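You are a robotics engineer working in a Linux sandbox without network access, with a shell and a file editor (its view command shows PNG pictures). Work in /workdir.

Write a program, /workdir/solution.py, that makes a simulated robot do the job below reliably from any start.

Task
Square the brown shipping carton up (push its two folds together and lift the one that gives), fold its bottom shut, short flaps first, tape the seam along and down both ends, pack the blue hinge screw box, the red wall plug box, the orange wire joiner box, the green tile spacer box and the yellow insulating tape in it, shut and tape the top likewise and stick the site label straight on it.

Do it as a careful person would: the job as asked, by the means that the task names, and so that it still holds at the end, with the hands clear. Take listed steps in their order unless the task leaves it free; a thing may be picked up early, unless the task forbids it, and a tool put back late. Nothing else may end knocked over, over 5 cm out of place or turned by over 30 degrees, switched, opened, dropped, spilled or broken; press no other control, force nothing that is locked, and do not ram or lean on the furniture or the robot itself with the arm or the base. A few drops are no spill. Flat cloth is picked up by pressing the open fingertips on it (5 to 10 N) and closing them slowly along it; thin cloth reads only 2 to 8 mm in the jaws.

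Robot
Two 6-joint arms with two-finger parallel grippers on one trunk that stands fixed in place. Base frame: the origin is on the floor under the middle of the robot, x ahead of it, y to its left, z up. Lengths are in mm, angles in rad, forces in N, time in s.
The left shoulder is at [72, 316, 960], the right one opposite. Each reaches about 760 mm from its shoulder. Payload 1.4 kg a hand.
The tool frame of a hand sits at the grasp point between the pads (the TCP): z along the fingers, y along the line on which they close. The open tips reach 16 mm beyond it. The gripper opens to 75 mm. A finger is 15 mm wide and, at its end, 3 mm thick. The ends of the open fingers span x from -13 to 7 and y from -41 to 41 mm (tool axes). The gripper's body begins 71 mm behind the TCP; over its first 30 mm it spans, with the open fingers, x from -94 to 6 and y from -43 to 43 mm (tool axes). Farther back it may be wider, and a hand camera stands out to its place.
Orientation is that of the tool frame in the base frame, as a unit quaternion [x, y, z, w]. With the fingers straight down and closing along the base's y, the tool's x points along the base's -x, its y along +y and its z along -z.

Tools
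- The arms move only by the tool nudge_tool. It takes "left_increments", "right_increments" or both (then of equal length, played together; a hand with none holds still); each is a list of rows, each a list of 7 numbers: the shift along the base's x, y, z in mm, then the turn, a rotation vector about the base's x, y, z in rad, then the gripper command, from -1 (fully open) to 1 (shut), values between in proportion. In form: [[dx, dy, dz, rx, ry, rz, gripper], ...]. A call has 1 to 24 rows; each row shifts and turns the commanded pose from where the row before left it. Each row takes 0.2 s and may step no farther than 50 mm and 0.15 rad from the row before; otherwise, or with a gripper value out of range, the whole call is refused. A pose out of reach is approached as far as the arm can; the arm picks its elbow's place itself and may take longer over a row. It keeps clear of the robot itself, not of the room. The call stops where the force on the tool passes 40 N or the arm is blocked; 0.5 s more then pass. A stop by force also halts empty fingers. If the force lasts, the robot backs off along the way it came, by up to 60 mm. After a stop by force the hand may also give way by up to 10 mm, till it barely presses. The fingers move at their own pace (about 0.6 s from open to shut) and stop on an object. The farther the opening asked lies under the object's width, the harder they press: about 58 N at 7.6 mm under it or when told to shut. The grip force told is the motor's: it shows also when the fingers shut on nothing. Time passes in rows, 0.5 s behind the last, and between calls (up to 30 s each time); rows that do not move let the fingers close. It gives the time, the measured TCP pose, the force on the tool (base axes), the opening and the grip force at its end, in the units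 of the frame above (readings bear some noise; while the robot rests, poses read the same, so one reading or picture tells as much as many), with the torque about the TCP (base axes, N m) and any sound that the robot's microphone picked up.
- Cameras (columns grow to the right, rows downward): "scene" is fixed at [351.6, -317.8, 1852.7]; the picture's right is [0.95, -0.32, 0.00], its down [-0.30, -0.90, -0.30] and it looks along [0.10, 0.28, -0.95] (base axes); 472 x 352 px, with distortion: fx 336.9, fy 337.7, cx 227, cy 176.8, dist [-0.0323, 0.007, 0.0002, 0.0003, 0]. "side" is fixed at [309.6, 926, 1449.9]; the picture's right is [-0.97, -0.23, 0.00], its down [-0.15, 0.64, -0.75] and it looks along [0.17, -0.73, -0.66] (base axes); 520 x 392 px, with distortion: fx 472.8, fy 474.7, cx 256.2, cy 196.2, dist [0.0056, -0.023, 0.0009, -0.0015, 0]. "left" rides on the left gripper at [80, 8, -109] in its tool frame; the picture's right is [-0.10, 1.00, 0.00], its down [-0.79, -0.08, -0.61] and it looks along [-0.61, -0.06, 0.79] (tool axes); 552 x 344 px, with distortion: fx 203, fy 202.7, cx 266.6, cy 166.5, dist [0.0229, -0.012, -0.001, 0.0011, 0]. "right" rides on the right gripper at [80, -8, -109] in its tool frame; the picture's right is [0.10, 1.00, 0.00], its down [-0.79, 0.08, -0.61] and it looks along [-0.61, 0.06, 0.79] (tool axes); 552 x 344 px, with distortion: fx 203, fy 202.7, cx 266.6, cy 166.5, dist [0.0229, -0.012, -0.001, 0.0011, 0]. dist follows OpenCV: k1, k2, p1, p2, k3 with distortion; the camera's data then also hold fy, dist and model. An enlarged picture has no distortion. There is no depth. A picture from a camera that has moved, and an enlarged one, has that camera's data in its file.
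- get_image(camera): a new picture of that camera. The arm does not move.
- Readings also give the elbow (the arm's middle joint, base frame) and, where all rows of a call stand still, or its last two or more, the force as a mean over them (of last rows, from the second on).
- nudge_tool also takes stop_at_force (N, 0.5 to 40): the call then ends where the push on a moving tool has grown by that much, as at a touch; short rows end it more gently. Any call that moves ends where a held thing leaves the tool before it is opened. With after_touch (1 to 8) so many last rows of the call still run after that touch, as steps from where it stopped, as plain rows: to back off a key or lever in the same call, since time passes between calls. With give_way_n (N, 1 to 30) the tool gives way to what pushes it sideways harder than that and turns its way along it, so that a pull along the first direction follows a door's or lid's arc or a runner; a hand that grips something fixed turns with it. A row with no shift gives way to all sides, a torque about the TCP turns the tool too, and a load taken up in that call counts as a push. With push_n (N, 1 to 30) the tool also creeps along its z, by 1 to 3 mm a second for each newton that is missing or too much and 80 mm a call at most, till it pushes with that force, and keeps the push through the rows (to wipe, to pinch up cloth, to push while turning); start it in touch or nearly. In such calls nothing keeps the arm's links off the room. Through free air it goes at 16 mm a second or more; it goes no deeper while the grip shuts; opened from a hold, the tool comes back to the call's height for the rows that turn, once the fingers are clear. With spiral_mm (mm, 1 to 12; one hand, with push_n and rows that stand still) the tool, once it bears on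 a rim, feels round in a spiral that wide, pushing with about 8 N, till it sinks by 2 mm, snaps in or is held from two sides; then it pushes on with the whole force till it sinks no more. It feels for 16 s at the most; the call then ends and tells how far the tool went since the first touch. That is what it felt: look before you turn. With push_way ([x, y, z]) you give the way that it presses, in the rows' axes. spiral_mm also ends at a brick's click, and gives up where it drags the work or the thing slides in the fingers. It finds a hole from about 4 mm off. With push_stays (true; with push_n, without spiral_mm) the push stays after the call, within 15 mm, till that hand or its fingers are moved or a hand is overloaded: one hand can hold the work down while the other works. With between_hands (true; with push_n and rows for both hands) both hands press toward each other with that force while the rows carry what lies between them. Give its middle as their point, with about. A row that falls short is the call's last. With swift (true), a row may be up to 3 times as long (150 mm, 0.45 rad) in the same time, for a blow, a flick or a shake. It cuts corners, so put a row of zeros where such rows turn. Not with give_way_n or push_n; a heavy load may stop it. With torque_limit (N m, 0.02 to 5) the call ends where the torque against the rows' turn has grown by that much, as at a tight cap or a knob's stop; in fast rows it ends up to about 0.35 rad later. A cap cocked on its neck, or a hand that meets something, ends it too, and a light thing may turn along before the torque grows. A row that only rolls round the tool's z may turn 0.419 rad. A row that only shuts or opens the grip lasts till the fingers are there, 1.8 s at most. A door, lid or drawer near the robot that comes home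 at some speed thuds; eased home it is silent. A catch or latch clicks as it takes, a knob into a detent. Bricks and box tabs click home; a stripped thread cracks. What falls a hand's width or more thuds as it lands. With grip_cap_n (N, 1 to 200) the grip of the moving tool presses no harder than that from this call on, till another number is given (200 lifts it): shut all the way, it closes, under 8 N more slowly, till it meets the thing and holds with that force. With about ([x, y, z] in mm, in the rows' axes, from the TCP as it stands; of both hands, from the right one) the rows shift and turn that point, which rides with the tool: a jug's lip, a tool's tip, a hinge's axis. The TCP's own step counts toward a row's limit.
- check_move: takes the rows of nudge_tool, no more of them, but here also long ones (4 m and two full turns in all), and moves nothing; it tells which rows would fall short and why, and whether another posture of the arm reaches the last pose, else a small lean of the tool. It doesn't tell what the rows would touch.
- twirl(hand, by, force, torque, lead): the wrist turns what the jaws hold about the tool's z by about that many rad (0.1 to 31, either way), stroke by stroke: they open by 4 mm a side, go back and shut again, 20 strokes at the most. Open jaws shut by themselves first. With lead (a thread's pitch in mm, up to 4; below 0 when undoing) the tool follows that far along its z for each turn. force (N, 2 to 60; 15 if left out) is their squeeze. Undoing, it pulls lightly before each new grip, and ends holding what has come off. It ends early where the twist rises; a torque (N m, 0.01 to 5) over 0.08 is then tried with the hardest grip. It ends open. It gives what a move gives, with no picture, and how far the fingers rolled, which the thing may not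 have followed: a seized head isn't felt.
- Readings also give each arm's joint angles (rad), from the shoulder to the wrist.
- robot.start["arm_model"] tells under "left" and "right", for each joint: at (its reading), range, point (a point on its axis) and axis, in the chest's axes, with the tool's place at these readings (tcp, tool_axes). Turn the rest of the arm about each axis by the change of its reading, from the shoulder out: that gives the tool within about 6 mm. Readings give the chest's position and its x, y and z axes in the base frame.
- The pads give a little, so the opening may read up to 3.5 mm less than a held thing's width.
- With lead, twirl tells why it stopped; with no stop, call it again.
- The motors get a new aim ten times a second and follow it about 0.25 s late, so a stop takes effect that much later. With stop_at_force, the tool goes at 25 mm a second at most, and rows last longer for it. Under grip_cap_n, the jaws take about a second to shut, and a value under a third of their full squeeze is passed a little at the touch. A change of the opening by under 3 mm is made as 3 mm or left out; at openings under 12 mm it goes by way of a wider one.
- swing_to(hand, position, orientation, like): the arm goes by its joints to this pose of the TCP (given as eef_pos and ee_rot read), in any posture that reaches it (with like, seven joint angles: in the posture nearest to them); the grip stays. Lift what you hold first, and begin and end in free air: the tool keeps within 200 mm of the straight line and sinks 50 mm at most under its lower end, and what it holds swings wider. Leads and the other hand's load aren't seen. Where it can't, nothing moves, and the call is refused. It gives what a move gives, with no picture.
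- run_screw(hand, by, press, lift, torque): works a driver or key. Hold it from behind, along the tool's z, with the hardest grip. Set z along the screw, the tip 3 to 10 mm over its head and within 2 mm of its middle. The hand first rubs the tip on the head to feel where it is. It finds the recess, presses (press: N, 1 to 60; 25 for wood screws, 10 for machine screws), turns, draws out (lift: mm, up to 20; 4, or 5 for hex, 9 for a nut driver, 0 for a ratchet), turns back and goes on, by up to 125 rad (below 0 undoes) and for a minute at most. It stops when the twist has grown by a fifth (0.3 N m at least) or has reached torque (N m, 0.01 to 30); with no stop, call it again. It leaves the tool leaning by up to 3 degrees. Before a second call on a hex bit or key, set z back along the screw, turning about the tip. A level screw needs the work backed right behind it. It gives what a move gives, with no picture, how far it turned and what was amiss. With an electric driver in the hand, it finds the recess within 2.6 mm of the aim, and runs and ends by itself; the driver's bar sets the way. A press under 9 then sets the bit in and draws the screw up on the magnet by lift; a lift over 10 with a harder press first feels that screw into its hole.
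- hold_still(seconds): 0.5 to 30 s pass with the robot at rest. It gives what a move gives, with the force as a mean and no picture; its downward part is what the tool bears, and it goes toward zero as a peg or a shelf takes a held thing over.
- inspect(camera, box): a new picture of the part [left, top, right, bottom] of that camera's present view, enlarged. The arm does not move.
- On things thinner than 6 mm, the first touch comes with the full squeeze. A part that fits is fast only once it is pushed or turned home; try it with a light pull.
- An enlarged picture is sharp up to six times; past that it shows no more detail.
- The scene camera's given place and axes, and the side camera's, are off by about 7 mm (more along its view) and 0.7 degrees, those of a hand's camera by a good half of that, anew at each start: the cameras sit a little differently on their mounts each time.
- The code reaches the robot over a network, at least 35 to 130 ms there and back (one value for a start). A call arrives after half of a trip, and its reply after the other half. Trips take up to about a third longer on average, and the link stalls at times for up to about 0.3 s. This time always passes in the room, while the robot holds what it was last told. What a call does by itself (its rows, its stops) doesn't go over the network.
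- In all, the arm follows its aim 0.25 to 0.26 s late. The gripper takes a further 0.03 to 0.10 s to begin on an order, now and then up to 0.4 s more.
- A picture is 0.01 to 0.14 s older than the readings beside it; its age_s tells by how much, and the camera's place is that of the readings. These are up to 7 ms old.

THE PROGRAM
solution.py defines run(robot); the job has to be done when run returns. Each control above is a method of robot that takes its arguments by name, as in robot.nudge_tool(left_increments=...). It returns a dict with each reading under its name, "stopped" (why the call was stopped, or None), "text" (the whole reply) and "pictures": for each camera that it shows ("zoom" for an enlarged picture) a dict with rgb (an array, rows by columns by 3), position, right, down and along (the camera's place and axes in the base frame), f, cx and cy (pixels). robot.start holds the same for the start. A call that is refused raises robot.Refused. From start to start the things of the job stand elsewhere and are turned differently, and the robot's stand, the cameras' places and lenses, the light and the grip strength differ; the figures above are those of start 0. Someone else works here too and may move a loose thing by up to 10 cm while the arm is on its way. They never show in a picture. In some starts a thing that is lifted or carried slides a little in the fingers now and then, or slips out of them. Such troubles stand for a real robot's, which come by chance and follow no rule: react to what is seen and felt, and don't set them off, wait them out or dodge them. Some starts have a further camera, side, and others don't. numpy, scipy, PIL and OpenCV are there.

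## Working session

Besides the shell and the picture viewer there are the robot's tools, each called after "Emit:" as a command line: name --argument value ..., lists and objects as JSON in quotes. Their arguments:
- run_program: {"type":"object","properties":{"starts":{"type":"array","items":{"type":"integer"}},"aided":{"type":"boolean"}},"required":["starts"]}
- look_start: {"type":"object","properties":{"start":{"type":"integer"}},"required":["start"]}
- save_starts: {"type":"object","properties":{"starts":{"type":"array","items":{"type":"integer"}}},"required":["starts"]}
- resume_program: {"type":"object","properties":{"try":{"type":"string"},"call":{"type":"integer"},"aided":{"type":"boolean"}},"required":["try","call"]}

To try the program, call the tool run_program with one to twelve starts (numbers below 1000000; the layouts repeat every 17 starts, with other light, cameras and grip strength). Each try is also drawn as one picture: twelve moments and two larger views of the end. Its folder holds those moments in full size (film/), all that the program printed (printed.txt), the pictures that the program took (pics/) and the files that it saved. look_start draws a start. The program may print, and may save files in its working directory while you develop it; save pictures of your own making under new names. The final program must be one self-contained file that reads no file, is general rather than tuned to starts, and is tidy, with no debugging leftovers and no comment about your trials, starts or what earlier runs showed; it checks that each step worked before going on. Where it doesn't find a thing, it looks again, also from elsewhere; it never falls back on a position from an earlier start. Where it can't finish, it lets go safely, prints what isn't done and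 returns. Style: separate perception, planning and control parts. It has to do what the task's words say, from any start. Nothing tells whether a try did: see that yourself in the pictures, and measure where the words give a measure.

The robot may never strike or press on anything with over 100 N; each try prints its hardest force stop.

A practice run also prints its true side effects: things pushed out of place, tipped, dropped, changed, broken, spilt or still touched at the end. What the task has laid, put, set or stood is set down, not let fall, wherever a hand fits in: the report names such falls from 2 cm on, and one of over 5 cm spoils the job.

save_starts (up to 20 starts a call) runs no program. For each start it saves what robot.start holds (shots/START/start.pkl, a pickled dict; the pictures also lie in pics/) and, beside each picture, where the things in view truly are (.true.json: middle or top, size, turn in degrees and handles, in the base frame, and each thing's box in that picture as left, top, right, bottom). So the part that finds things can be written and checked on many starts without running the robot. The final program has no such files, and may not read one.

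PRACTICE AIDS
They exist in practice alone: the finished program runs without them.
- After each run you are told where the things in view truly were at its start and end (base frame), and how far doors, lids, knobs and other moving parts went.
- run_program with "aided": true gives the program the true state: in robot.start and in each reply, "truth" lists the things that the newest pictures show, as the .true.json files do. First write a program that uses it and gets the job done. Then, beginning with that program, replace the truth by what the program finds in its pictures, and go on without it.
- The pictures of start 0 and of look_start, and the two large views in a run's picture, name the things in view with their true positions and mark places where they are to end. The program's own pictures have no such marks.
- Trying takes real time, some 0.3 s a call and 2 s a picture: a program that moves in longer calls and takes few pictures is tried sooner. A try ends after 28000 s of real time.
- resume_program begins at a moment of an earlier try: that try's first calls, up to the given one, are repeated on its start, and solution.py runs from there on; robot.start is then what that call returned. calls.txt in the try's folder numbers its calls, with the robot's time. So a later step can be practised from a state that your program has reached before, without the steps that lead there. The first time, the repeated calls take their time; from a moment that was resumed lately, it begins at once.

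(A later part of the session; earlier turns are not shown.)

```bash
cd /workdir; ls; wc -l src/*
```

```text
__pycache__
br
cfg.sh
dry.py
exp
lg
mk.sh
old
pics
rep.py
runs
sheet.py
shots
solution.py
src
start0
v
   152 src/a_geom.py
   110 src/b_robot.py
    98 src/c_things.py
   104 src/d_camera.py
    62 src/e_find.py
   119 src/f_edges.py
   108 src/g_calib.py
    47 src/h_eyes.py
   115 src/j_route.py
   255 src/k_poses.py
   111 src/m_arms.py
    47 src/n_work.py
   467 src/p_steps.py
    67 src/q_run.py
   179 src/z_dev.py
  2041 total
```

```bash
cd /workdir; cat src/a_geom.py src/b_robot.py src/c_things.py
```

```text
"""Makes up a shipping carton, packs it, tapes it shut and labels it, with two arms.

The file has four parts: models (geometry, robot, things), perception, planning and control.
Lengths are in mm and forces in N. Joint angles are in rad, all other angles in degrees.
"""
import collections
import copy
import functools
import itertools
import math
import re

import cv2
import numpy as np
from scipy.optimize import least_squares
from scipy.spatial.distance import cdist
from scipy.spatial.transform import Rotation


class Trouble(Exception):
    """Something did not go as planned."""


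def require(condition, complaint):
    if not condition:
        raise Trouble(complaint)


# ======================================================================================
# MODELS: geometry
# ======================================================================================
X, Y, Z = np.eye(3)
rad, deg = math.radians, math.degrees


def vec(*v):
    return np.array(v, float)


def norm(v):
    return float(np.linalg.norm(v))


def unit(v):
    return np.asarray(v, float) / max(norm(v), 1e-12)


def sin(degrees):
    return math.sin(rad(degrees))


def cos(degrees):
    return math.cos(rad(degrees))


def wrap(angle, period=360.0):
    return (angle + period / 2) % period - period / 2


def exp_rot(rotation_vector):
    return cv2.Rodrigues(np.array(rotation_vector, float))[0]


def log_rot(R):
    return Rotation.from_matrix(R).as_rotvec()


def rot(axis, degrees):
    return exp_rot(axis * rad(degrees))


class Pose:
    """A rigid frame: position p and axes R (columns). A tool's pose may list the (force, point) loads that it exerts."""

    def __init__(self, p=(0, 0, 0), R=None, loads=()):
        self.p, self.R, self.loads = np.array(p, float), np.eye(3) if R is None else np.array(R, float), loads

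    def __mul__(self, other):
        if isinstance(other, Pose):
            return Pose(self.p + self.R @ other.p, self.R @ other.R)
        return np.asarray(other, float) @ self.R.T + self.p

    def inv(self):
        return Pose(-self.R.T @ self.p, self.R.T)

    def moved(self, shift):
        return Pose(self.p + shift, self.R)

    def backed(self, distance):
        return self.moved(-distance * self.R[:, 2])

    def turned(self, R, about):
        return Pose(about + R @ (self.p - about), R @ self.R)

    def pushing(self, force, point):
        return Pose(self.p, self.R, self.loads + ((np.array(force, float), point),))

    def blend(self, other, t):
        return Pose(self.p + t * (other.p - self.p), exp_rot(t * log_rot(other.R @ self.R.T)) @ self.R)

    def angle_to(self, other):
        return deg(norm(log_rot(other.R @ self.R.T)))

    @property
    def yaw(self):
        return deg(math.atan2(self.R[1, 0], self.R[0, 0]))


def level_pose(x, y, z, yaw):
    return Pose((x, y, z), rot(Z, yaw))


def tool_axes(along, camera_side):
    """Tool axes with the fingers pointing `along` and the hand camera toward `camera_side`."""
    z = unit(along)
    x = unit(camera_side - z * np.dot(camera_side, z))
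    return np.column_stack([x, np.cross(z, x), z])


def heading(pitch, azimuth=0.0, roll=0.0):
    """Tool axes with the fingers pitched down and swung to the left; unrolled, the camera is under the hand."""
    return rot(Z, azimuth) @ rot(Y, 90 + pitch) @ rot(Z, roll)


def corners(size):
    return np.array(list(itertools.product((-0.5, 0.5), repeat=3))) * size


def ring(centre, radius):
    turn = np.linspace(0, 2 * math.pi, 32, endpoint=False)
    return np.array(centre, float) + radius * np.column_stack([np.cos(turn), np.sin(turn), 0 * turn])


class Box:
    """A box of the given size round a pose."""

    def __init__(self, pose, size):
        self.pose, self.half = pose, np.array(size, float) / 2

    def corners(self):
        return self.pose * corners(2 * self.half)


def beads(a, b, radius, gap):
    """Balls (x, y, z, radius) along a line."""
    a, b = np.asarray(a, float), np.asarray(b, float)
    t = np.linspace(0, 1, max(2, math.ceil(norm(b - a) / gap) + 1))[:, None]
    return np.column_stack([a + t * (b - a), np.full(len(t), float(radius))])


def placed(balls, pose):
    return np.column_stack([pose * balls[:, :3], balls[:, 3]])


# ======================================================================================
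# MODELS: the robot (each arm has six joints: yaw, three pitches, wrist swing, roll)
# ======================================================================================
HANDS = ('left', 'right')
SIDE = {'left': 1.0, 'right': -1.0}
OTHER = {'left': 'right', 'right': 'left'}
UPPER_ARM, FOREARM, FOREARM_BEND = 264.0, math.hypot(245, 60), math.atan2(60, 245)
WRIST_LINK, TCP_FROM_WRIST = 74.0, vec(44.0, 0, 166.3)
JOINT_LOW = vec(-2.57, -1.52, FOREARM_BEND + 0.12, -1.52, 0.1, -2.045)
JOINT_HIGH = vec(3.0, 2.04, 3.04, 1.52, 3.04, 2.045)
JOINT_STIFFNESS = vec(80, 80, 80, 10, 10, 10)  # N m / rad
TIP = vec(-2, 0, 16)                           # middle of the shut fingertips, in the tool frame
MOUNT = {'left': Pose((80.1, 7.9, -109.1), exp_rot((-0.4967, -0.5475, 1.6014))),
         'right': Pose((80.1, -7.9, -109.1), exp_rot((-0.5334, -0.484, 1.4153)))}
TRUNK = [Box(Pose((60, 0, 870)), (160, 800, 100)), Box(Pose((40, 0, 1100)), (100, 100, 500))]


def arm_base(hand):
    return vec(60, 300 * SIDE[hand], 960)


def ideal_arm(hand, q):
    """A point on each joint's axis, each axis, and the tool pose, as the robot reckons them at joints q."""
    s = SIDE[hand]
    base = exp_rot(-s * q[0] * Z)
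    upper, fore, link = (base @ exp_rot(pitch * Y) for pitch in np.cumsum(q[1:4]) - (0, math.pi / 2, math.pi / 2))
    shoulder = arm_base(hand) + 20 * base[:, 0]
    elbow = shoulder + UPPER_ARM * upper[:, 2]
    pitch = elbow + fore @ vec(245, 0, 60)
    wrist = pitch + WRIST_LINK * link[:, 0]
    R = link @ exp_rot(s * (q[4] - math.pi / 2) * Z) @ exp_rot(-s * q[5] * X) @ np.column_stack([-Z, Y, X])
    axes = np.array([-s * Z, base[:, 1], base[:, 1], base[:, 1], s * link[:, 2], -s * R[:, 2]])
    return np.array([arm_base(hand), shoulder, elbow, pitch, wrist, wrist]), axes, Pose(wrist + R @ TCP_FROM_WRIST, R)


def ideal_joints(hand, pose):
    """The inverse of ideal_arm; toward a pose that is too far, the arm is stretched straight."""
    s = SIDE[hand]
    wrist = pose.p - pose.R @ TCP_FROM_WRIST - arm_base(hand)
    yaw = math.atan2(wrist[1], wrist[0])
    R = exp_rot(-yaw * Z) @ pose.R
    pitch, swing, roll = math.atan2(-R[2, 2], R[0, 2]), math.asin(np.clip(R[1, 2], -1, 1)), math.atan2(R[1, 0], R[1, 1])
    out, up = math.hypot(*wrist[:2]) - 20 - WRIST_LINK * math.cos(pitch), wrist[2] + WRIST_LINK * math.sin(pitch)
    bend = math.acos(np.clip((out ** 2 + up ** 2 - UPPER_ARM ** 2 - FOREARM ** 2) / (2 * UPPER_ARM * FOREARM), -1, 1))
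    shoulder = math.atan2(out, up) - math.atan2(FOREARM * math.sin(bend), UPPER_ARM + FOREARM * math.cos(bend))
    elbow = bend + FOREARM_BEND
    return vec(-s * yaw, shoulder, elbow, wrap(pitch - shoulder - elbow + math.pi / 2, 2 * math.pi), math.pi / 2 + s * swing, -s * roll)


def joint_margin(q):
    return float(min(np.min(q - JOINT_LOW), np.min(JOINT_HIGH - q)))


@functools.lru_cache(maxsize=None)
def hand_balls(width):
    """Balls that outline the hand in its tool frame, at an opening in whole mm."""
    parts = []
    for s in (-1, 1):
        inner, outer = s * (width / 2 + 1.5), s * (width / 2 + 25)
        for tip, root in (((4, inner, 14), (4, inner, -68)), ((4, inner, 14), (4, outer, -60)),
                          ((-9, inner, 14), (-25, inner, -22)), ((-25, inner, -22), (-88, inner, -66)),
                          ((-9, inner, 14), (-40, outer, -62)), ((4, outer, -62), (-88, outer, -66))):
            parts.append(beads(tip, root, 1.5, 9))
        parts += [beads((-4, s * 33, -84), (-84, s * 33, -84), 12, 16)]
    parts += [beads((x, -17, -84), (x, 17, -84), 12, 17) for x in (-4, -84)]
    parts += [beads((-44, 0, -110), (-44, 0, -166), 33, 20), beads((0, 0, -135), (80, 0, -130), 8, 12),
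              beads((88, -8, -124), (88, 8, -124), 20, 16)]
    return np.vstack(parts)


class Arm:
    """An arm as it truly is: sagging, with joint zeros that are off (rad), on a stand that is off, with its camera."""

    def __init__(self, hand, zeros=0.0, stand_shift=0.0, stand_turn=0.0, mount=None):
        self.hand, self.zeros, self.mount = hand, zeros, mount or MOUNT[hand]
        turn = exp_rot(vec(-2 * SIDE[hand], -23, -4 * SIDE[hand]) / 1000 + stand_turn)
        self.stand = Pose().turned(turn, arm_base(hand)).moved(vec(5, 0, -2) + stand_shift)

    def unread(self, q):
        """By how much the joints stand beyond their readings."""
        wrist = 1.9 * math.sin(q[1] + q[2] + q[3])
        elbow = wrist + 5.2 * math.sin(q[1] + q[2] - FOREARM_BEND)
        shoulder = elbow + 8 * math.sin(q[1])
        return self.zeros + vec(0, 0.8 * shoulder, 1.1 * elbow, 2.5 * wrist, 0, 0) / 1000

    def tool(self, q):
        return self.stand * ideal_arm(self.hand, q + self.unread(q))[2]

    def joints(self, pose):
        q = ideal_joints(self.hand, self.stand.inv() * pose)
        return q - self.unread(q)

    def margin(self, poses):
        return min(joint_margin(self.joints(pose)) for pose in poses)

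    def balls(self, q, outline):
        """Balls round the arm's links and round the hand, whose outline is given in the tool frame."""
        (_, shoulder, elbow, pitch, wrist, _), axes, tool = ideal_arm(self.hand, q + self.unread(q))
        motor = wrist + 55 * SIDE[self.hand] * axes[4]
        links = ((0.7 * shoulder + 0.3 * elbow, elbow, 42, 45), (elbow, pitch, 40, 40), (pitch, motor, 38, 35), (wrist, motor, 34, 30))
        return placed(np.vstack([placed(outline, tool)] + [beads(*link) for link in links]), self.stand)

    def command(self, pose):
        """The aim to give the robot so that the soft arm rests at the pose while it exerts the pose's loads."""
        q = self.joints(pose)
        points, axes, _ = ideal_arm(self.hand, q)
        torque = sum(np.cross(axes, point - points) @ force / 1000 for force, point in pose.loads)
        return ideal_arm(self.hand, np.clip(q + torque / JOINT_STIFFNESS, JOINT_LOW, JOINT_HIGH))[2]


# ======================================================================================
# MODELS: the things of the job
# ======================================================================================
TABLE_Z = 740.0
TABLE = Box(Pose((600, 0, TABLE_Z - 50)), (900, 2000, 100))

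CARD = 3.5                            # thickness of the carton's board
INNER_L, INNER_W = 120.0, 85.0        # from the carton's middle to the inside of its walls
LONG_HINGE, SHORT_HINGE = 51.0, 47.0  # from the carton's middle to the flap creases
FLAP = 86.0
HALF_L, HALF_W = INNER_L + CARD / 2, INNER_W + CARD / 2
TOP, END, FLANK = LONG_HINGE + CARD / 2, INNER_L + CARD, INNER_W + CARD
NEAR, FAR, LEFT, RIGHT = range(4)     # the walls and their flaps
INWARD = (X, -X, -Y, Y)
UP, FOLDED = (0, 0, 0, 0), (90, 90, 90, 90)
FLAT = -88.0                          # shear of the carton that is not yet squared up


class Carton(collections.namedtuple('Carton', 'x y yaw lying shear upper lower')):
    """The carton, resting at x, y. Its frame has x across the seam, y along it and z toward the upper flaps.

    The upper flaps are those that are worked on. Lying, the carton rests on its near wall and has them
    toward the robot. Shear is the slant of the short walls.
    """

    def but(self, **changes):
        return self._replace(**changes)

    def with_flaps(self, angles):
        return self.but(upper=tuple(angles.get(flap, angle) for flap, angle in enumerate(self.upper)))

    @property
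    def depth(self):
        """From the middle down to the lower end."""
        return TOP if self.lower == FOLDED else LONG_HINGE + FLAP - 1

    @property
    def ground(self):
        return level_pose(self.x, self.y, TABLE_Z, self.yaw)

    @property
    def pose(self):
        if self.lying:
            return self.ground * Pose((0, INNER_W * sin(self.shear), CARD + INNER_W * cos(self.shear)), rot(Y, -90))
        return self.ground.moved(self.depth * Z)

    def boxes(self):
        pose, across, boxes = self.pose, rot(Z, self.shear) @ X, []
        walls = ((-INNER_W * across, -X, INNER_L, LONG_HINGE), (INNER_W * across, X, INNER_L, LONG_HINGE),
                 (INNER_L * Y, np.cross(Z, across), INNER_W, SHORT_HINGE), (-INNER_L * Y, np.cross(across, Z), INNER_W, SHORT_HINGE))
        for (middle, out, span, hinge), upper, lower in zip(walls, self.upper, self.lower):
            wall = pose * Pose(middle + out * CARD / 2, np.column_stack([out, np.cross(Z, out), Z]))
            boxes.append(Box(wall, (CARD, 2 * (span + CARD * cos(self.shear)), 2 * hinge)))
            for up, angle in ((1, upper), (-1, lower)):
                boxes.append(Box(wall * Pose(up * hinge * Z, rot(Y, -up * angle)) * Pose(up * FLAP / 2 * Z), (CARD, 2 * span - 5, FLAP)))
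        return boxes


Goods = collections.namedtuple('Goods', 'name size colour round')  # a colour is (hue from, hue to, least saturation)
GOODS = (Goods('blue hinge screw box', (90, 52, 38), (105, 125, 100), False),
         Goods('red wall plug box', (95, 55, 40), (-10, 4, 100), False),
         Goods('orange wire joiner box', (75, 48, 36), (5, 16, 135), False),
         Goods('green tile spacer box', (85, 54, 34), (50, 95, 60), False),
         Goods('yellow insulating tape', (56, 56, 19), (18, 36, 135), True))

# The tape gun's frame sits in the middle of its handle: x toward the roller, z along the roll's axis.
GUN_Z, GUN_WEIGHT, GUN_RED = 769.0, 3.9, (-8, 7, 100)
HANDLE, HUB, HUB_RADIUS = (130, 22, 24), vec(123, 25.5, 26), 36.0
ROLLER, GUN_MASS_CENTRE, GUN_TOE = vec(231, -34, 0), vec(111, 14, 0), vec(241, -1, -29)
GUN_BALLS = np.vstack([beads((-60, 0, 0), (60, 0, 0), 13, 12), beads(ROLLER - 20 * Z, ROLLER + 20 * Z, 12, 10),
                       beads((211, -26, -27), (66, 0, -27), 6, 12)] +
                      [np.column_stack([ring((*HUB[:2], z), 43)[::2], np.full(16, 14)]) for z in (-14, 14)])

# The label's frame has x along it, away from the free end that overhangs the feeder.
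LABEL, LABEL_Z = (114, 76, 0.2), 815.0


class Room:
    """Where the things were last seen. A thing that is in a hand or not yet found is left out."""

    def __init__(self):
        self.carton = self.gun = self.feeder = self.board = None
        self.goods = {}

    def boxes(self, without=()):
        boxes = [Box(pose, goods.size) for goods, pose in self.goods.items() if goods not in without]
        if self.carton and 'carton' not in without:
            boxes += self.carton.boxes()
        if self.gun and 'gun' not in without:
            boxes += [Box(self.gun, HANDLE), Box(self.gun * Pose((152, -14, 0)), (182, 66, 58))]
            boxes += [Box(self.gun * level_pose(*HUB[:2], 0, yaw), (110, 44, 58)) for yaw in (0, 45, 90, 135)]
        if self.feeder:
            boxes.append(Box(self.feeder * Pose((28, 0, -39)), (120, 118, 75)))
        if self.board:
            boxes.append(Box(self.board * Pose(R=rot(Y, 30)) * Pose((10, 0, 150)), (20, 440, 300)))
        return boxes
```

```bash
cd /workdir; cat src/d_camera.py src/e_find.py src/f_edges.py
```

```text
# ======================================================================================
# PERCEPTION: pictures
# ======================================================================================
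class View:
    """A picture with the pinhole camera that took it."""

    def __init__(self, picture, pose=None):
        self.rgb = np.ascontiguousarray(picture['rgb'])
        axes = np.column_stack([picture['right'], picture['down'], picture['along']])
        self.pose = pose or Pose(picture['position'], Rotation.from_matrix(axes).as_matrix())
        self.K = np.array([[picture['f'], 0, picture['cx']], [0, picture.get('fy', picture['f']), picture['cy']], [0, 0, 1.]])
        self.dist = np.array(picture.get('dist', np.zeros(5)), float)
        self.size = np.array(self.rgb.shape[1::-1])

    def seen_from(self, pose):
        view = copy.copy(self)
        view.pose = pose
        return view

    def project(self, points):
        c = self.pose.inv() * points
        depth = np.maximum(c[..., 2], 1e-3)
        x, y = np.clip(c[..., 0] / depth, -9, 9), np.clip(c[..., 1] / depth, -9, 9)
        k1, k2, p1, p2 = self.dist[:4]
        r2 = np.minimum(x * x + y * y, 2.8)
        g = 1 + k1 * r2 + k2 * r2 * r2
        u = x * g + 2 * p1 * x * y + p2 * (r2 + 2 * x * x)
        v = y * g + p1 * (r2 + 2 * y * y) + 2 * p2 * x * y
        return np.stack([self.K[0, 0] * u + self.K[0, 2], self.K[1, 1] * v + self.K[1, 2]], -1)

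    def normalised(self, pixels):
        return cv2.undistortPoints(pixels.reshape(-1, 1, 2), self.K, self.dist).reshape(pixels.shape)

    def inside(self, pixels, margin=0):
        return np.all((pixels >= margin) & (pixels <= self.size - 1 - margin), -1)

    def sample(self, points):
        """Colours at a 2-D array of points in space, and which of the points the picture shows."""
        pixels = self.project(points).astype(np.float32)
        seen = self.inside(pixels, 1) & ((points - self.pose.p) @ self.pose.R[:, 2] > 20)
        return cv2.remap(self.rgb, pixels[..., 0], pixels[..., 1], cv2.INTER_LINEAR), seen

    def window(self, points):
        """The box of pixels, shaped like the picture, that holds the points."""
        pixels = self.project(points)
        low, high = pixels.min(0), pixels.max(0)
        half = np.clip(((high - low) / self.size).max(), 1 / 6, 1) * self.size / 2
        middle = np.clip((low + high) / 2, half, self.size - half)
        return [int(round(v)) for v in (*(middle - half), *(middle + half))]


def disc(radius):
    return cv2.getStructuringElement(cv2.MORPH_ELLIPSE, (2 * round(radius) + 1,) * 2)


DIRECTIONS = ring((0, 0, 0), 1)[:, :2]


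class Chart:
    """Pictures taken from one place, laid flat on a level: columns run along x and rows along y."""

    def __init__(self, views, low, high, z, step=1.25):
        self.eye, self.low, self.z, self.step = views[0].pose.p, np.array(low, float), z, step
        x, y = np.meshgrid(np.arange(low[0], high[0], step), np.arange(low[1], high[1], step))
        self.points = np.dstack([x, y, np.full_like(x, z)])
        self.paint(views)

    def paint(self, views):
        self.rgb = np.zeros(self.points.shape, np.uint8)
        for view in views:
            colours, seen = view.sample(self.points)
            self.rgb[seen] = colours[seen]
        self.hsv = cv2.cvtColor(cv2.GaussianBlur(self.rgb, (0, 0), 0.8), cv2.COLOR_RGB2HSV).astype(np.int16)

    def coloured(self, low, high, saturation):
        hue = (self.hsv[..., 0] - low) % 180
        return (hue <= high - low) & (self.hsv[..., 1] >= saturation) & (self.hsv[..., 2] > 25)

    def patches(self, mask, least, close=3.0, thin=2.0):
        """Convex outlines (x, y) of the mask's patches of at least that area, the largest first."""
        mask = cv2.morphologyEx(mask.astype(np.uint8), cv2.MORPH_CLOSE, disc(close / self.step))
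        cv2.drawContours(mask, cv2.findContours(mask, cv2.RETR_EXTERNAL, cv2.CHAIN_APPROX_SIMPLE)[0], -1, 1, cv2.FILLED)
        mask = cv2.morphologyEx(mask, cv2.MORPH_OPEN, disc(thin / self.step))
        hulls = [cv2.convexHull(c) for c in cv2.findContours(mask, cv2.RETR_EXTERNAL, cv2.CHAIN_APPROX_SIMPLE)[0]]
        hulls = [(self.low + self.step * h[:, 0]).astype(np.float32) for h in hulls]
        return sorted((h for h in hulls if cv2.contourArea(h) >= least), key=cv2.contourArea, reverse=True)

    def shadow(self, points):
        """Where points in space show on the chart."""
        return self.eye[:2] + (points - self.eye)[..., :2] * ((self.z - self.eye[2]) / (points[..., 2:] - self.eye[2]))

    def fit(self, pairs, z, yaws):
        """The level pose that lays each shape's outline on its patch, and the misfit in mm."""
        reach = [(patch @ DIRECTIONS.T).max(0) for _, patch in pairs]

        def misfit(x):
            pose = level_pose(x[0], x[1], z, x[2])
            gaps = np.concatenate([(self.shadow(pose * shape) @ DIRECTIONS.T).max(0) - r for (shape, _), r in zip(pairs, reach)])
            return gaps - np.clip(np.median(gaps), -1.5, 1.5)

        best = min((least_squares(misfit, [*pairs[0][1].mean(0), yaw], loss='cauchy') for yaw in yaws), key=lambda r: r.cost)
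        return level_pose(best.x[0], best.x[1], z, best.x[2]), float(np.sqrt(np.mean(best.fun ** 2)))


# ======================================================================================
# PERCEPTION: things on the table, by their coloured outlines
# ======================================================================================
Sighting = collections.namedtuple('Sighting', 'pose misfit')
NOT_SEEN = Sighting(None, math.inf)


def best_of(fits):
    return min((Sighting(*f) for f in fits), key=lambda s: s.misfit, default=NOT_SEEN)


def long_way(patch):
    _, (a, b), angle = cv2.minAreaRect(patch)
    return angle if a > b else angle + 90


def find_goods(chart, goods, foot=TABLE_Z):
    length, width, height = goods.size
    shape = np.vstack([ring((0, 0, s * height / 2), length / 2) for s in (-1, 1)]) if goods.round else corners(goods.size)
    patches = [p for p in chart.patches(chart.coloured(*goods.colour), 0.3 * length * width) if cv2.contourArea(p) < 3.5 * length * width]
    return best_of(chart.fit([(shape, p)], foot + height / 2, long_way(p) + (vec(0) if goods.round else vec(0, -35, 35, 90)))
                   for p in patches[:5])


def find_gun(chart):
    patches = chart.patches(chart.coloured(*GUN_RED), 1500, close=1.5)[:6]
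    fits = []
    for handle, hub in itertools.permutations(patches, 2):
        way = np.subtract(cv2.minAreaRect(hub)[0], cv2.minAreaRect(handle)[0])
        if abs(norm(way) - norm(HUB[:2])) < 45:
            fits.append(chart.fit([(corners(HANDLE), handle), (ring(HUB, HUB_RADIUS), hub)], GUN_Z, [deg(math.atan2(way[1], way[0])) - 11]))
    return best_of(fits)


def find_label(chart):
    """The white label, on a chart at its own height; its fixed end is the one with the dark feeder behind it."""
    blue, area = cv2.GaussianBlur(chart.rgb[..., 2], (0, 0), 0.8), LABEL[0] * LABEL[1]
    patches = [p for level in range(70, 250, 15) for p in chart.patches(blue > level, 0.6 * area, close=4, thin=7)]
    patches = sorted(patches, key=lambda p: abs(cv2.contourArea(p) - area))[:8]
    found = best_of(chart.fit([(corners(vec(*LABEL) - (3, 3, 0)), p)], chart.z, [long_way(p)]) for p in patches)
    if found.pose is None:
        return found
    beside = np.array([[x, y, 0] for x in (48, 56, 64) for y in (-48, 48)] + [[70, y, 0] for y in (-25, 0, 25)])
    ways = [found.pose, found.pose * Pose(R=rot(Z, 180))]
    pixels = [(((way * beside)[:, :2] - chart.low) / chart.step).astype(int).clip(0, np.array(blue.shape[::-1]) - 1) for way in ways]
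    return Sighting(ways[int(np.argmin([chart.hsv[p[:, 1], p[:, 0], 2].mean() for p in pixels]))], found.misfit)


def find_board(chart):
    """The middle of the white instruction board's foot, x pointing behind it."""
    blue = chart.rgb[..., 2]
    table, fits = np.median(blue[chart.coloured(8, 35, 30)]), []
    for level in (1.2, 1.35, 1.5, 1.7):
        for patch in chart.patches((blue > level * table) & (chart.points[..., 0] > 480), 25000, close=6, thin=16):
            outline = cv2.approxPolyDP(patch, 5, True)[:, 0].astype(float)
            sides = [(a, b) for a, b in zip(outline, np.roll(outline, 1, 0)) if abs(b[1] - a[1]) > 200]
            for a, b in sorted(sides, key=lambda s: s[0][0] + s[1][0])[:1]:
                yaw = wrap(deg(math.atan2(a[0] - b[0], b[1] - a[1])), 180)
                fits.append((level_pose(*(a + b) / 2, TABLE_Z, yaw), abs(norm(b - a) - 405) / 15))
    return best_of(fits)


# ======================================================================================
# PERCEPTION: the carton, by its edges
# ======================================================================================
def box_edges(boxes, piece):
    """The boxes' longer edges in short pieces: their two ends, and a point just outside each."""
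    pieces = []
    for box in boxes:
        for a, b, c in ((0, 1, 2), (1, 2, 0), (2, 0, 1)):
            if box.half[a] > 10:
                cuts = np.linspace(-box.half[a], box.half[a], max(1, round(2 * box.half[a] / piece)) + 1)
                local = np.zeros((4, len(cuts) - 1, 3, 3))
                local[..., a] = np.column_stack([cuts[:-1], cuts[1:], (cuts[:-1] + cuts[1:]) / 2])
                local[..., b] = vec(1, 1, -1, -1)[:, None, None] * (box.half[b] + vec(0, 0, 0.4))
                local[..., c] = vec(1, -1, 1, -1)[:, None, None] * (box.half[c] + vec(0, 0, 0.4))
                pieces.append(box.pose * local.reshape(-1, 3, 3))
    return np.vstack(pieces)


def in_sight(eye, points, boxes, balls):
    """Which points neither the boxes nor the balls hide from the eye."""
    free = np.ones(len(points), bool)
    for box in boxes:
        start, way = (points - box.pose.p) @ box.pose.R, (eye - points) @ box.pose.R + 1e-9
        ends = np.stack([(-box.half - start) / way, (box.half - start) / way])
        enter, leave = ends.min(0).max(1), ends.max(0).min(1)
        free &= (enter > leave) | (leave < 0) | (enter > 1)
    if balls is not None:
        far = np.linalg.norm(points - eye, axis=1)[:, None]
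        offset = balls[:, :3] - eye
        along = (points - eye) / far @ offset.T
        free &= ~((along > 0) & (along < far) & ((offset ** 2).sum(1) - along ** 2 < (balls[:, 3] + 3) ** 2)).any(1)
    return free


def edge_profiles(view, ends, normals, reach):
    """For each piece of edge, how much of an edge the picture shows at each half pixel across it."""
    picture = cv2.GaussianBlur(np.log(view.rgb.astype(np.float32) + 10), (0, 0), 0.6)
    along = np.linspace(0.12, 0.88, 9)[:, None, None]
    across = np.arange(-2 * reach - 1, 2 * reach + 2)[:, None] / 2
    spots = (ends[:, None, None, 0] * (1 - along) + ends[:, None, None, 1] * along + normals[:, None, None] * across).astype(np.float32)
    rows = spots.reshape(-1, len(across), 2)
    colours = cv2.remap(picture, rows[..., 0], rows[..., 1], cv2.INTER_LINEAR, borderMode=cv2.BORDER_REPLICATE)
    colours = colours.reshape(*spots.shape[:3], 3)
    slope = np.median(colours[:, :, 2:] - colours[:, :, :-2], axis=1)
    strength = np.abs(slope.mean(-1)) + np.abs(slope[..., 0] - slope[..., 2])
    return strength / (strength + 0.03)


def fit_edges(views, build, start, spread, hidden=None, piece=28.0):
    """Parameters for which the boxes that `build` makes of them lie on the pictures' edges.

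    Also gives the share of the edges in sight that the pictures bear out.
    """
    x, start, spread = np.array(start, float), np.array(start, float), np.array(spread, float)
    rng = np.random.default_rng(0)
    for scale in (1.0, 0.4, 0.15, 0.05):
        boxes, tables, slopes = build(x), [], []
        pieces = box_edges(boxes, piece)
        nudged = [box_edges(build(x + d), piece)[:, 2] for d in np.diag(0.01 * spread)]
        for view in views:
            pixels = view.project(pieces)
            way = pixels[:, 1] - pixels[:, 0]
            length = np.linalg.norm(way, axis=1) + 1e-9
            keep = view.inside(pixels, 2).all(1) & (length > 5) & (pieces[:, 2, 2] > TABLE_Z - 2)
            keep &= ((pieces[:, 2] - view.pose.p) @ view.pose.R[:, 2] > 30) & in_sight(view.pose.p, pieces[:, 2], boxes, hidden)
            if keep.any():
                normals = (way[:, ::-1] * (1, -1) / length[:, None])[keep]
                slope = scale * np.column_stack([((view.project(n[keep]) - pixels[keep, 2]) * normals).sum(1) * 100 for n in nudged])
                tables.append((view, pixels[keep, :2], normals))
                slopes.append(slope)
        if not tables:
            return x, 0.0
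        slopes = np.vstack(slopes)
        reach = int(min(120, 8 + 2.5 * np.linalg.norm(slopes, axis=1).max()))
        profiles = np.vstack([edge_profiles(*t, reach) for t in tables])
        mean, deviation, rows = np.zeros(len(x)), np.ones(len(x)), np.arange(len(profiles))
        for _ in range(12):
            blur = max(0.6, 0.25 * np.median(np.linalg.norm(slopes * deviation, axis=1)))
            table = cv2.GaussianBlur(profiles, (0, 1), 2 * blur) - cv2.blur(profiles, (int(16 * blur) + 25, 1))
            trials = mean + deviation * rng.normal(size=(2500, len(x)))
            columns = np.clip(2 * (trials @ slopes.T + reach), 0, 4 * reach).round().astype(int)
            score = table[rows, columns].mean(1) - 0.001 * (((x + scale * spread * trials - start) / spread) ** 2).sum(1)
            elite = trials[np.argsort(score)[-60:]]
            mean, deviation = elite.mean(0), 0.3 * deviation + 0.7 * elite.std(0)
        x = x + scale * spread * mean
    near = np.clip(2 * (slopes @ mean + reach)[:, None] + np.arange(-2, 3), 0, 4 * reach).round().astype(int)
    return x, float(np.mean(profiles[rows[:, None], near].max(1) > 0.3))


def fit_carton(views, guess, hidden, spread):
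    """The carton near a guess, and the share of its edges that were found; `spread` is in mm and degrees."""
    flat = guess.shear == FLAT
    start = (guess.x, guess.y, guess.yaw) + (() if flat else (guess.shear,) if guess.lying else (guess.shear, *guess.upper))
    spreads = (spread, spread, spread / 4, spread / 2) + tuple(spread / 2 if angle else 2 for angle in guess.upper)

    def carton(x):
        return guess.but(x=x[0], y=x[1], yaw=x[2], shear=FLAT if flat else x[3], upper=tuple(x[4:]) or guess.upper)

    x, share = fit_edges(views, lambda x: carton(x).boxes(), start, spreads[:len(start)], hidden)
    return carton(x), share


def guess_flat_carton(chart):
    """The flat carton, roughly, from the two dark slots between its flaps."""
    grey = np.log(chart.rgb.mean(-1, dtype=np.float32) + 10)
    card = cv2.blur(chart.coloured(8, 30, 45).astype(np.float32), (21, 21)) > 0.6
    dark = cv2.blur(np.minimum(cv2.morphologyEx(grey, cv2.MORPH_BLACKHAT, disc(6 / chart.step)), 0.5) * card, (3, 3))
    along = np.arange(-132, 133, 6)
    weights = np.where(np.abs(along) > LONG_HINGE, 1.0, -0.7)
    guesses = []
    for yaw in range(-40, 41, 2):
        shifts = np.outer(along / chart.step, (cos(yaw), sin(yaw))).round().astype(int)
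        score = sum(w * np.roll(dark, -s[::-1], (0, 1)) for w, s in zip(weights, shifts))
        row, column = np.unravel_index(np.argmax(score), score.shape)
        guesses.append((score[row, column], (*chart.points[row, column], yaw)))
    slots = level_pose(*max(guesses)[1])
    return Carton(*(slots * (50 * Y))[:2], slots.yaw, True, FLAT, UP, UP)
```

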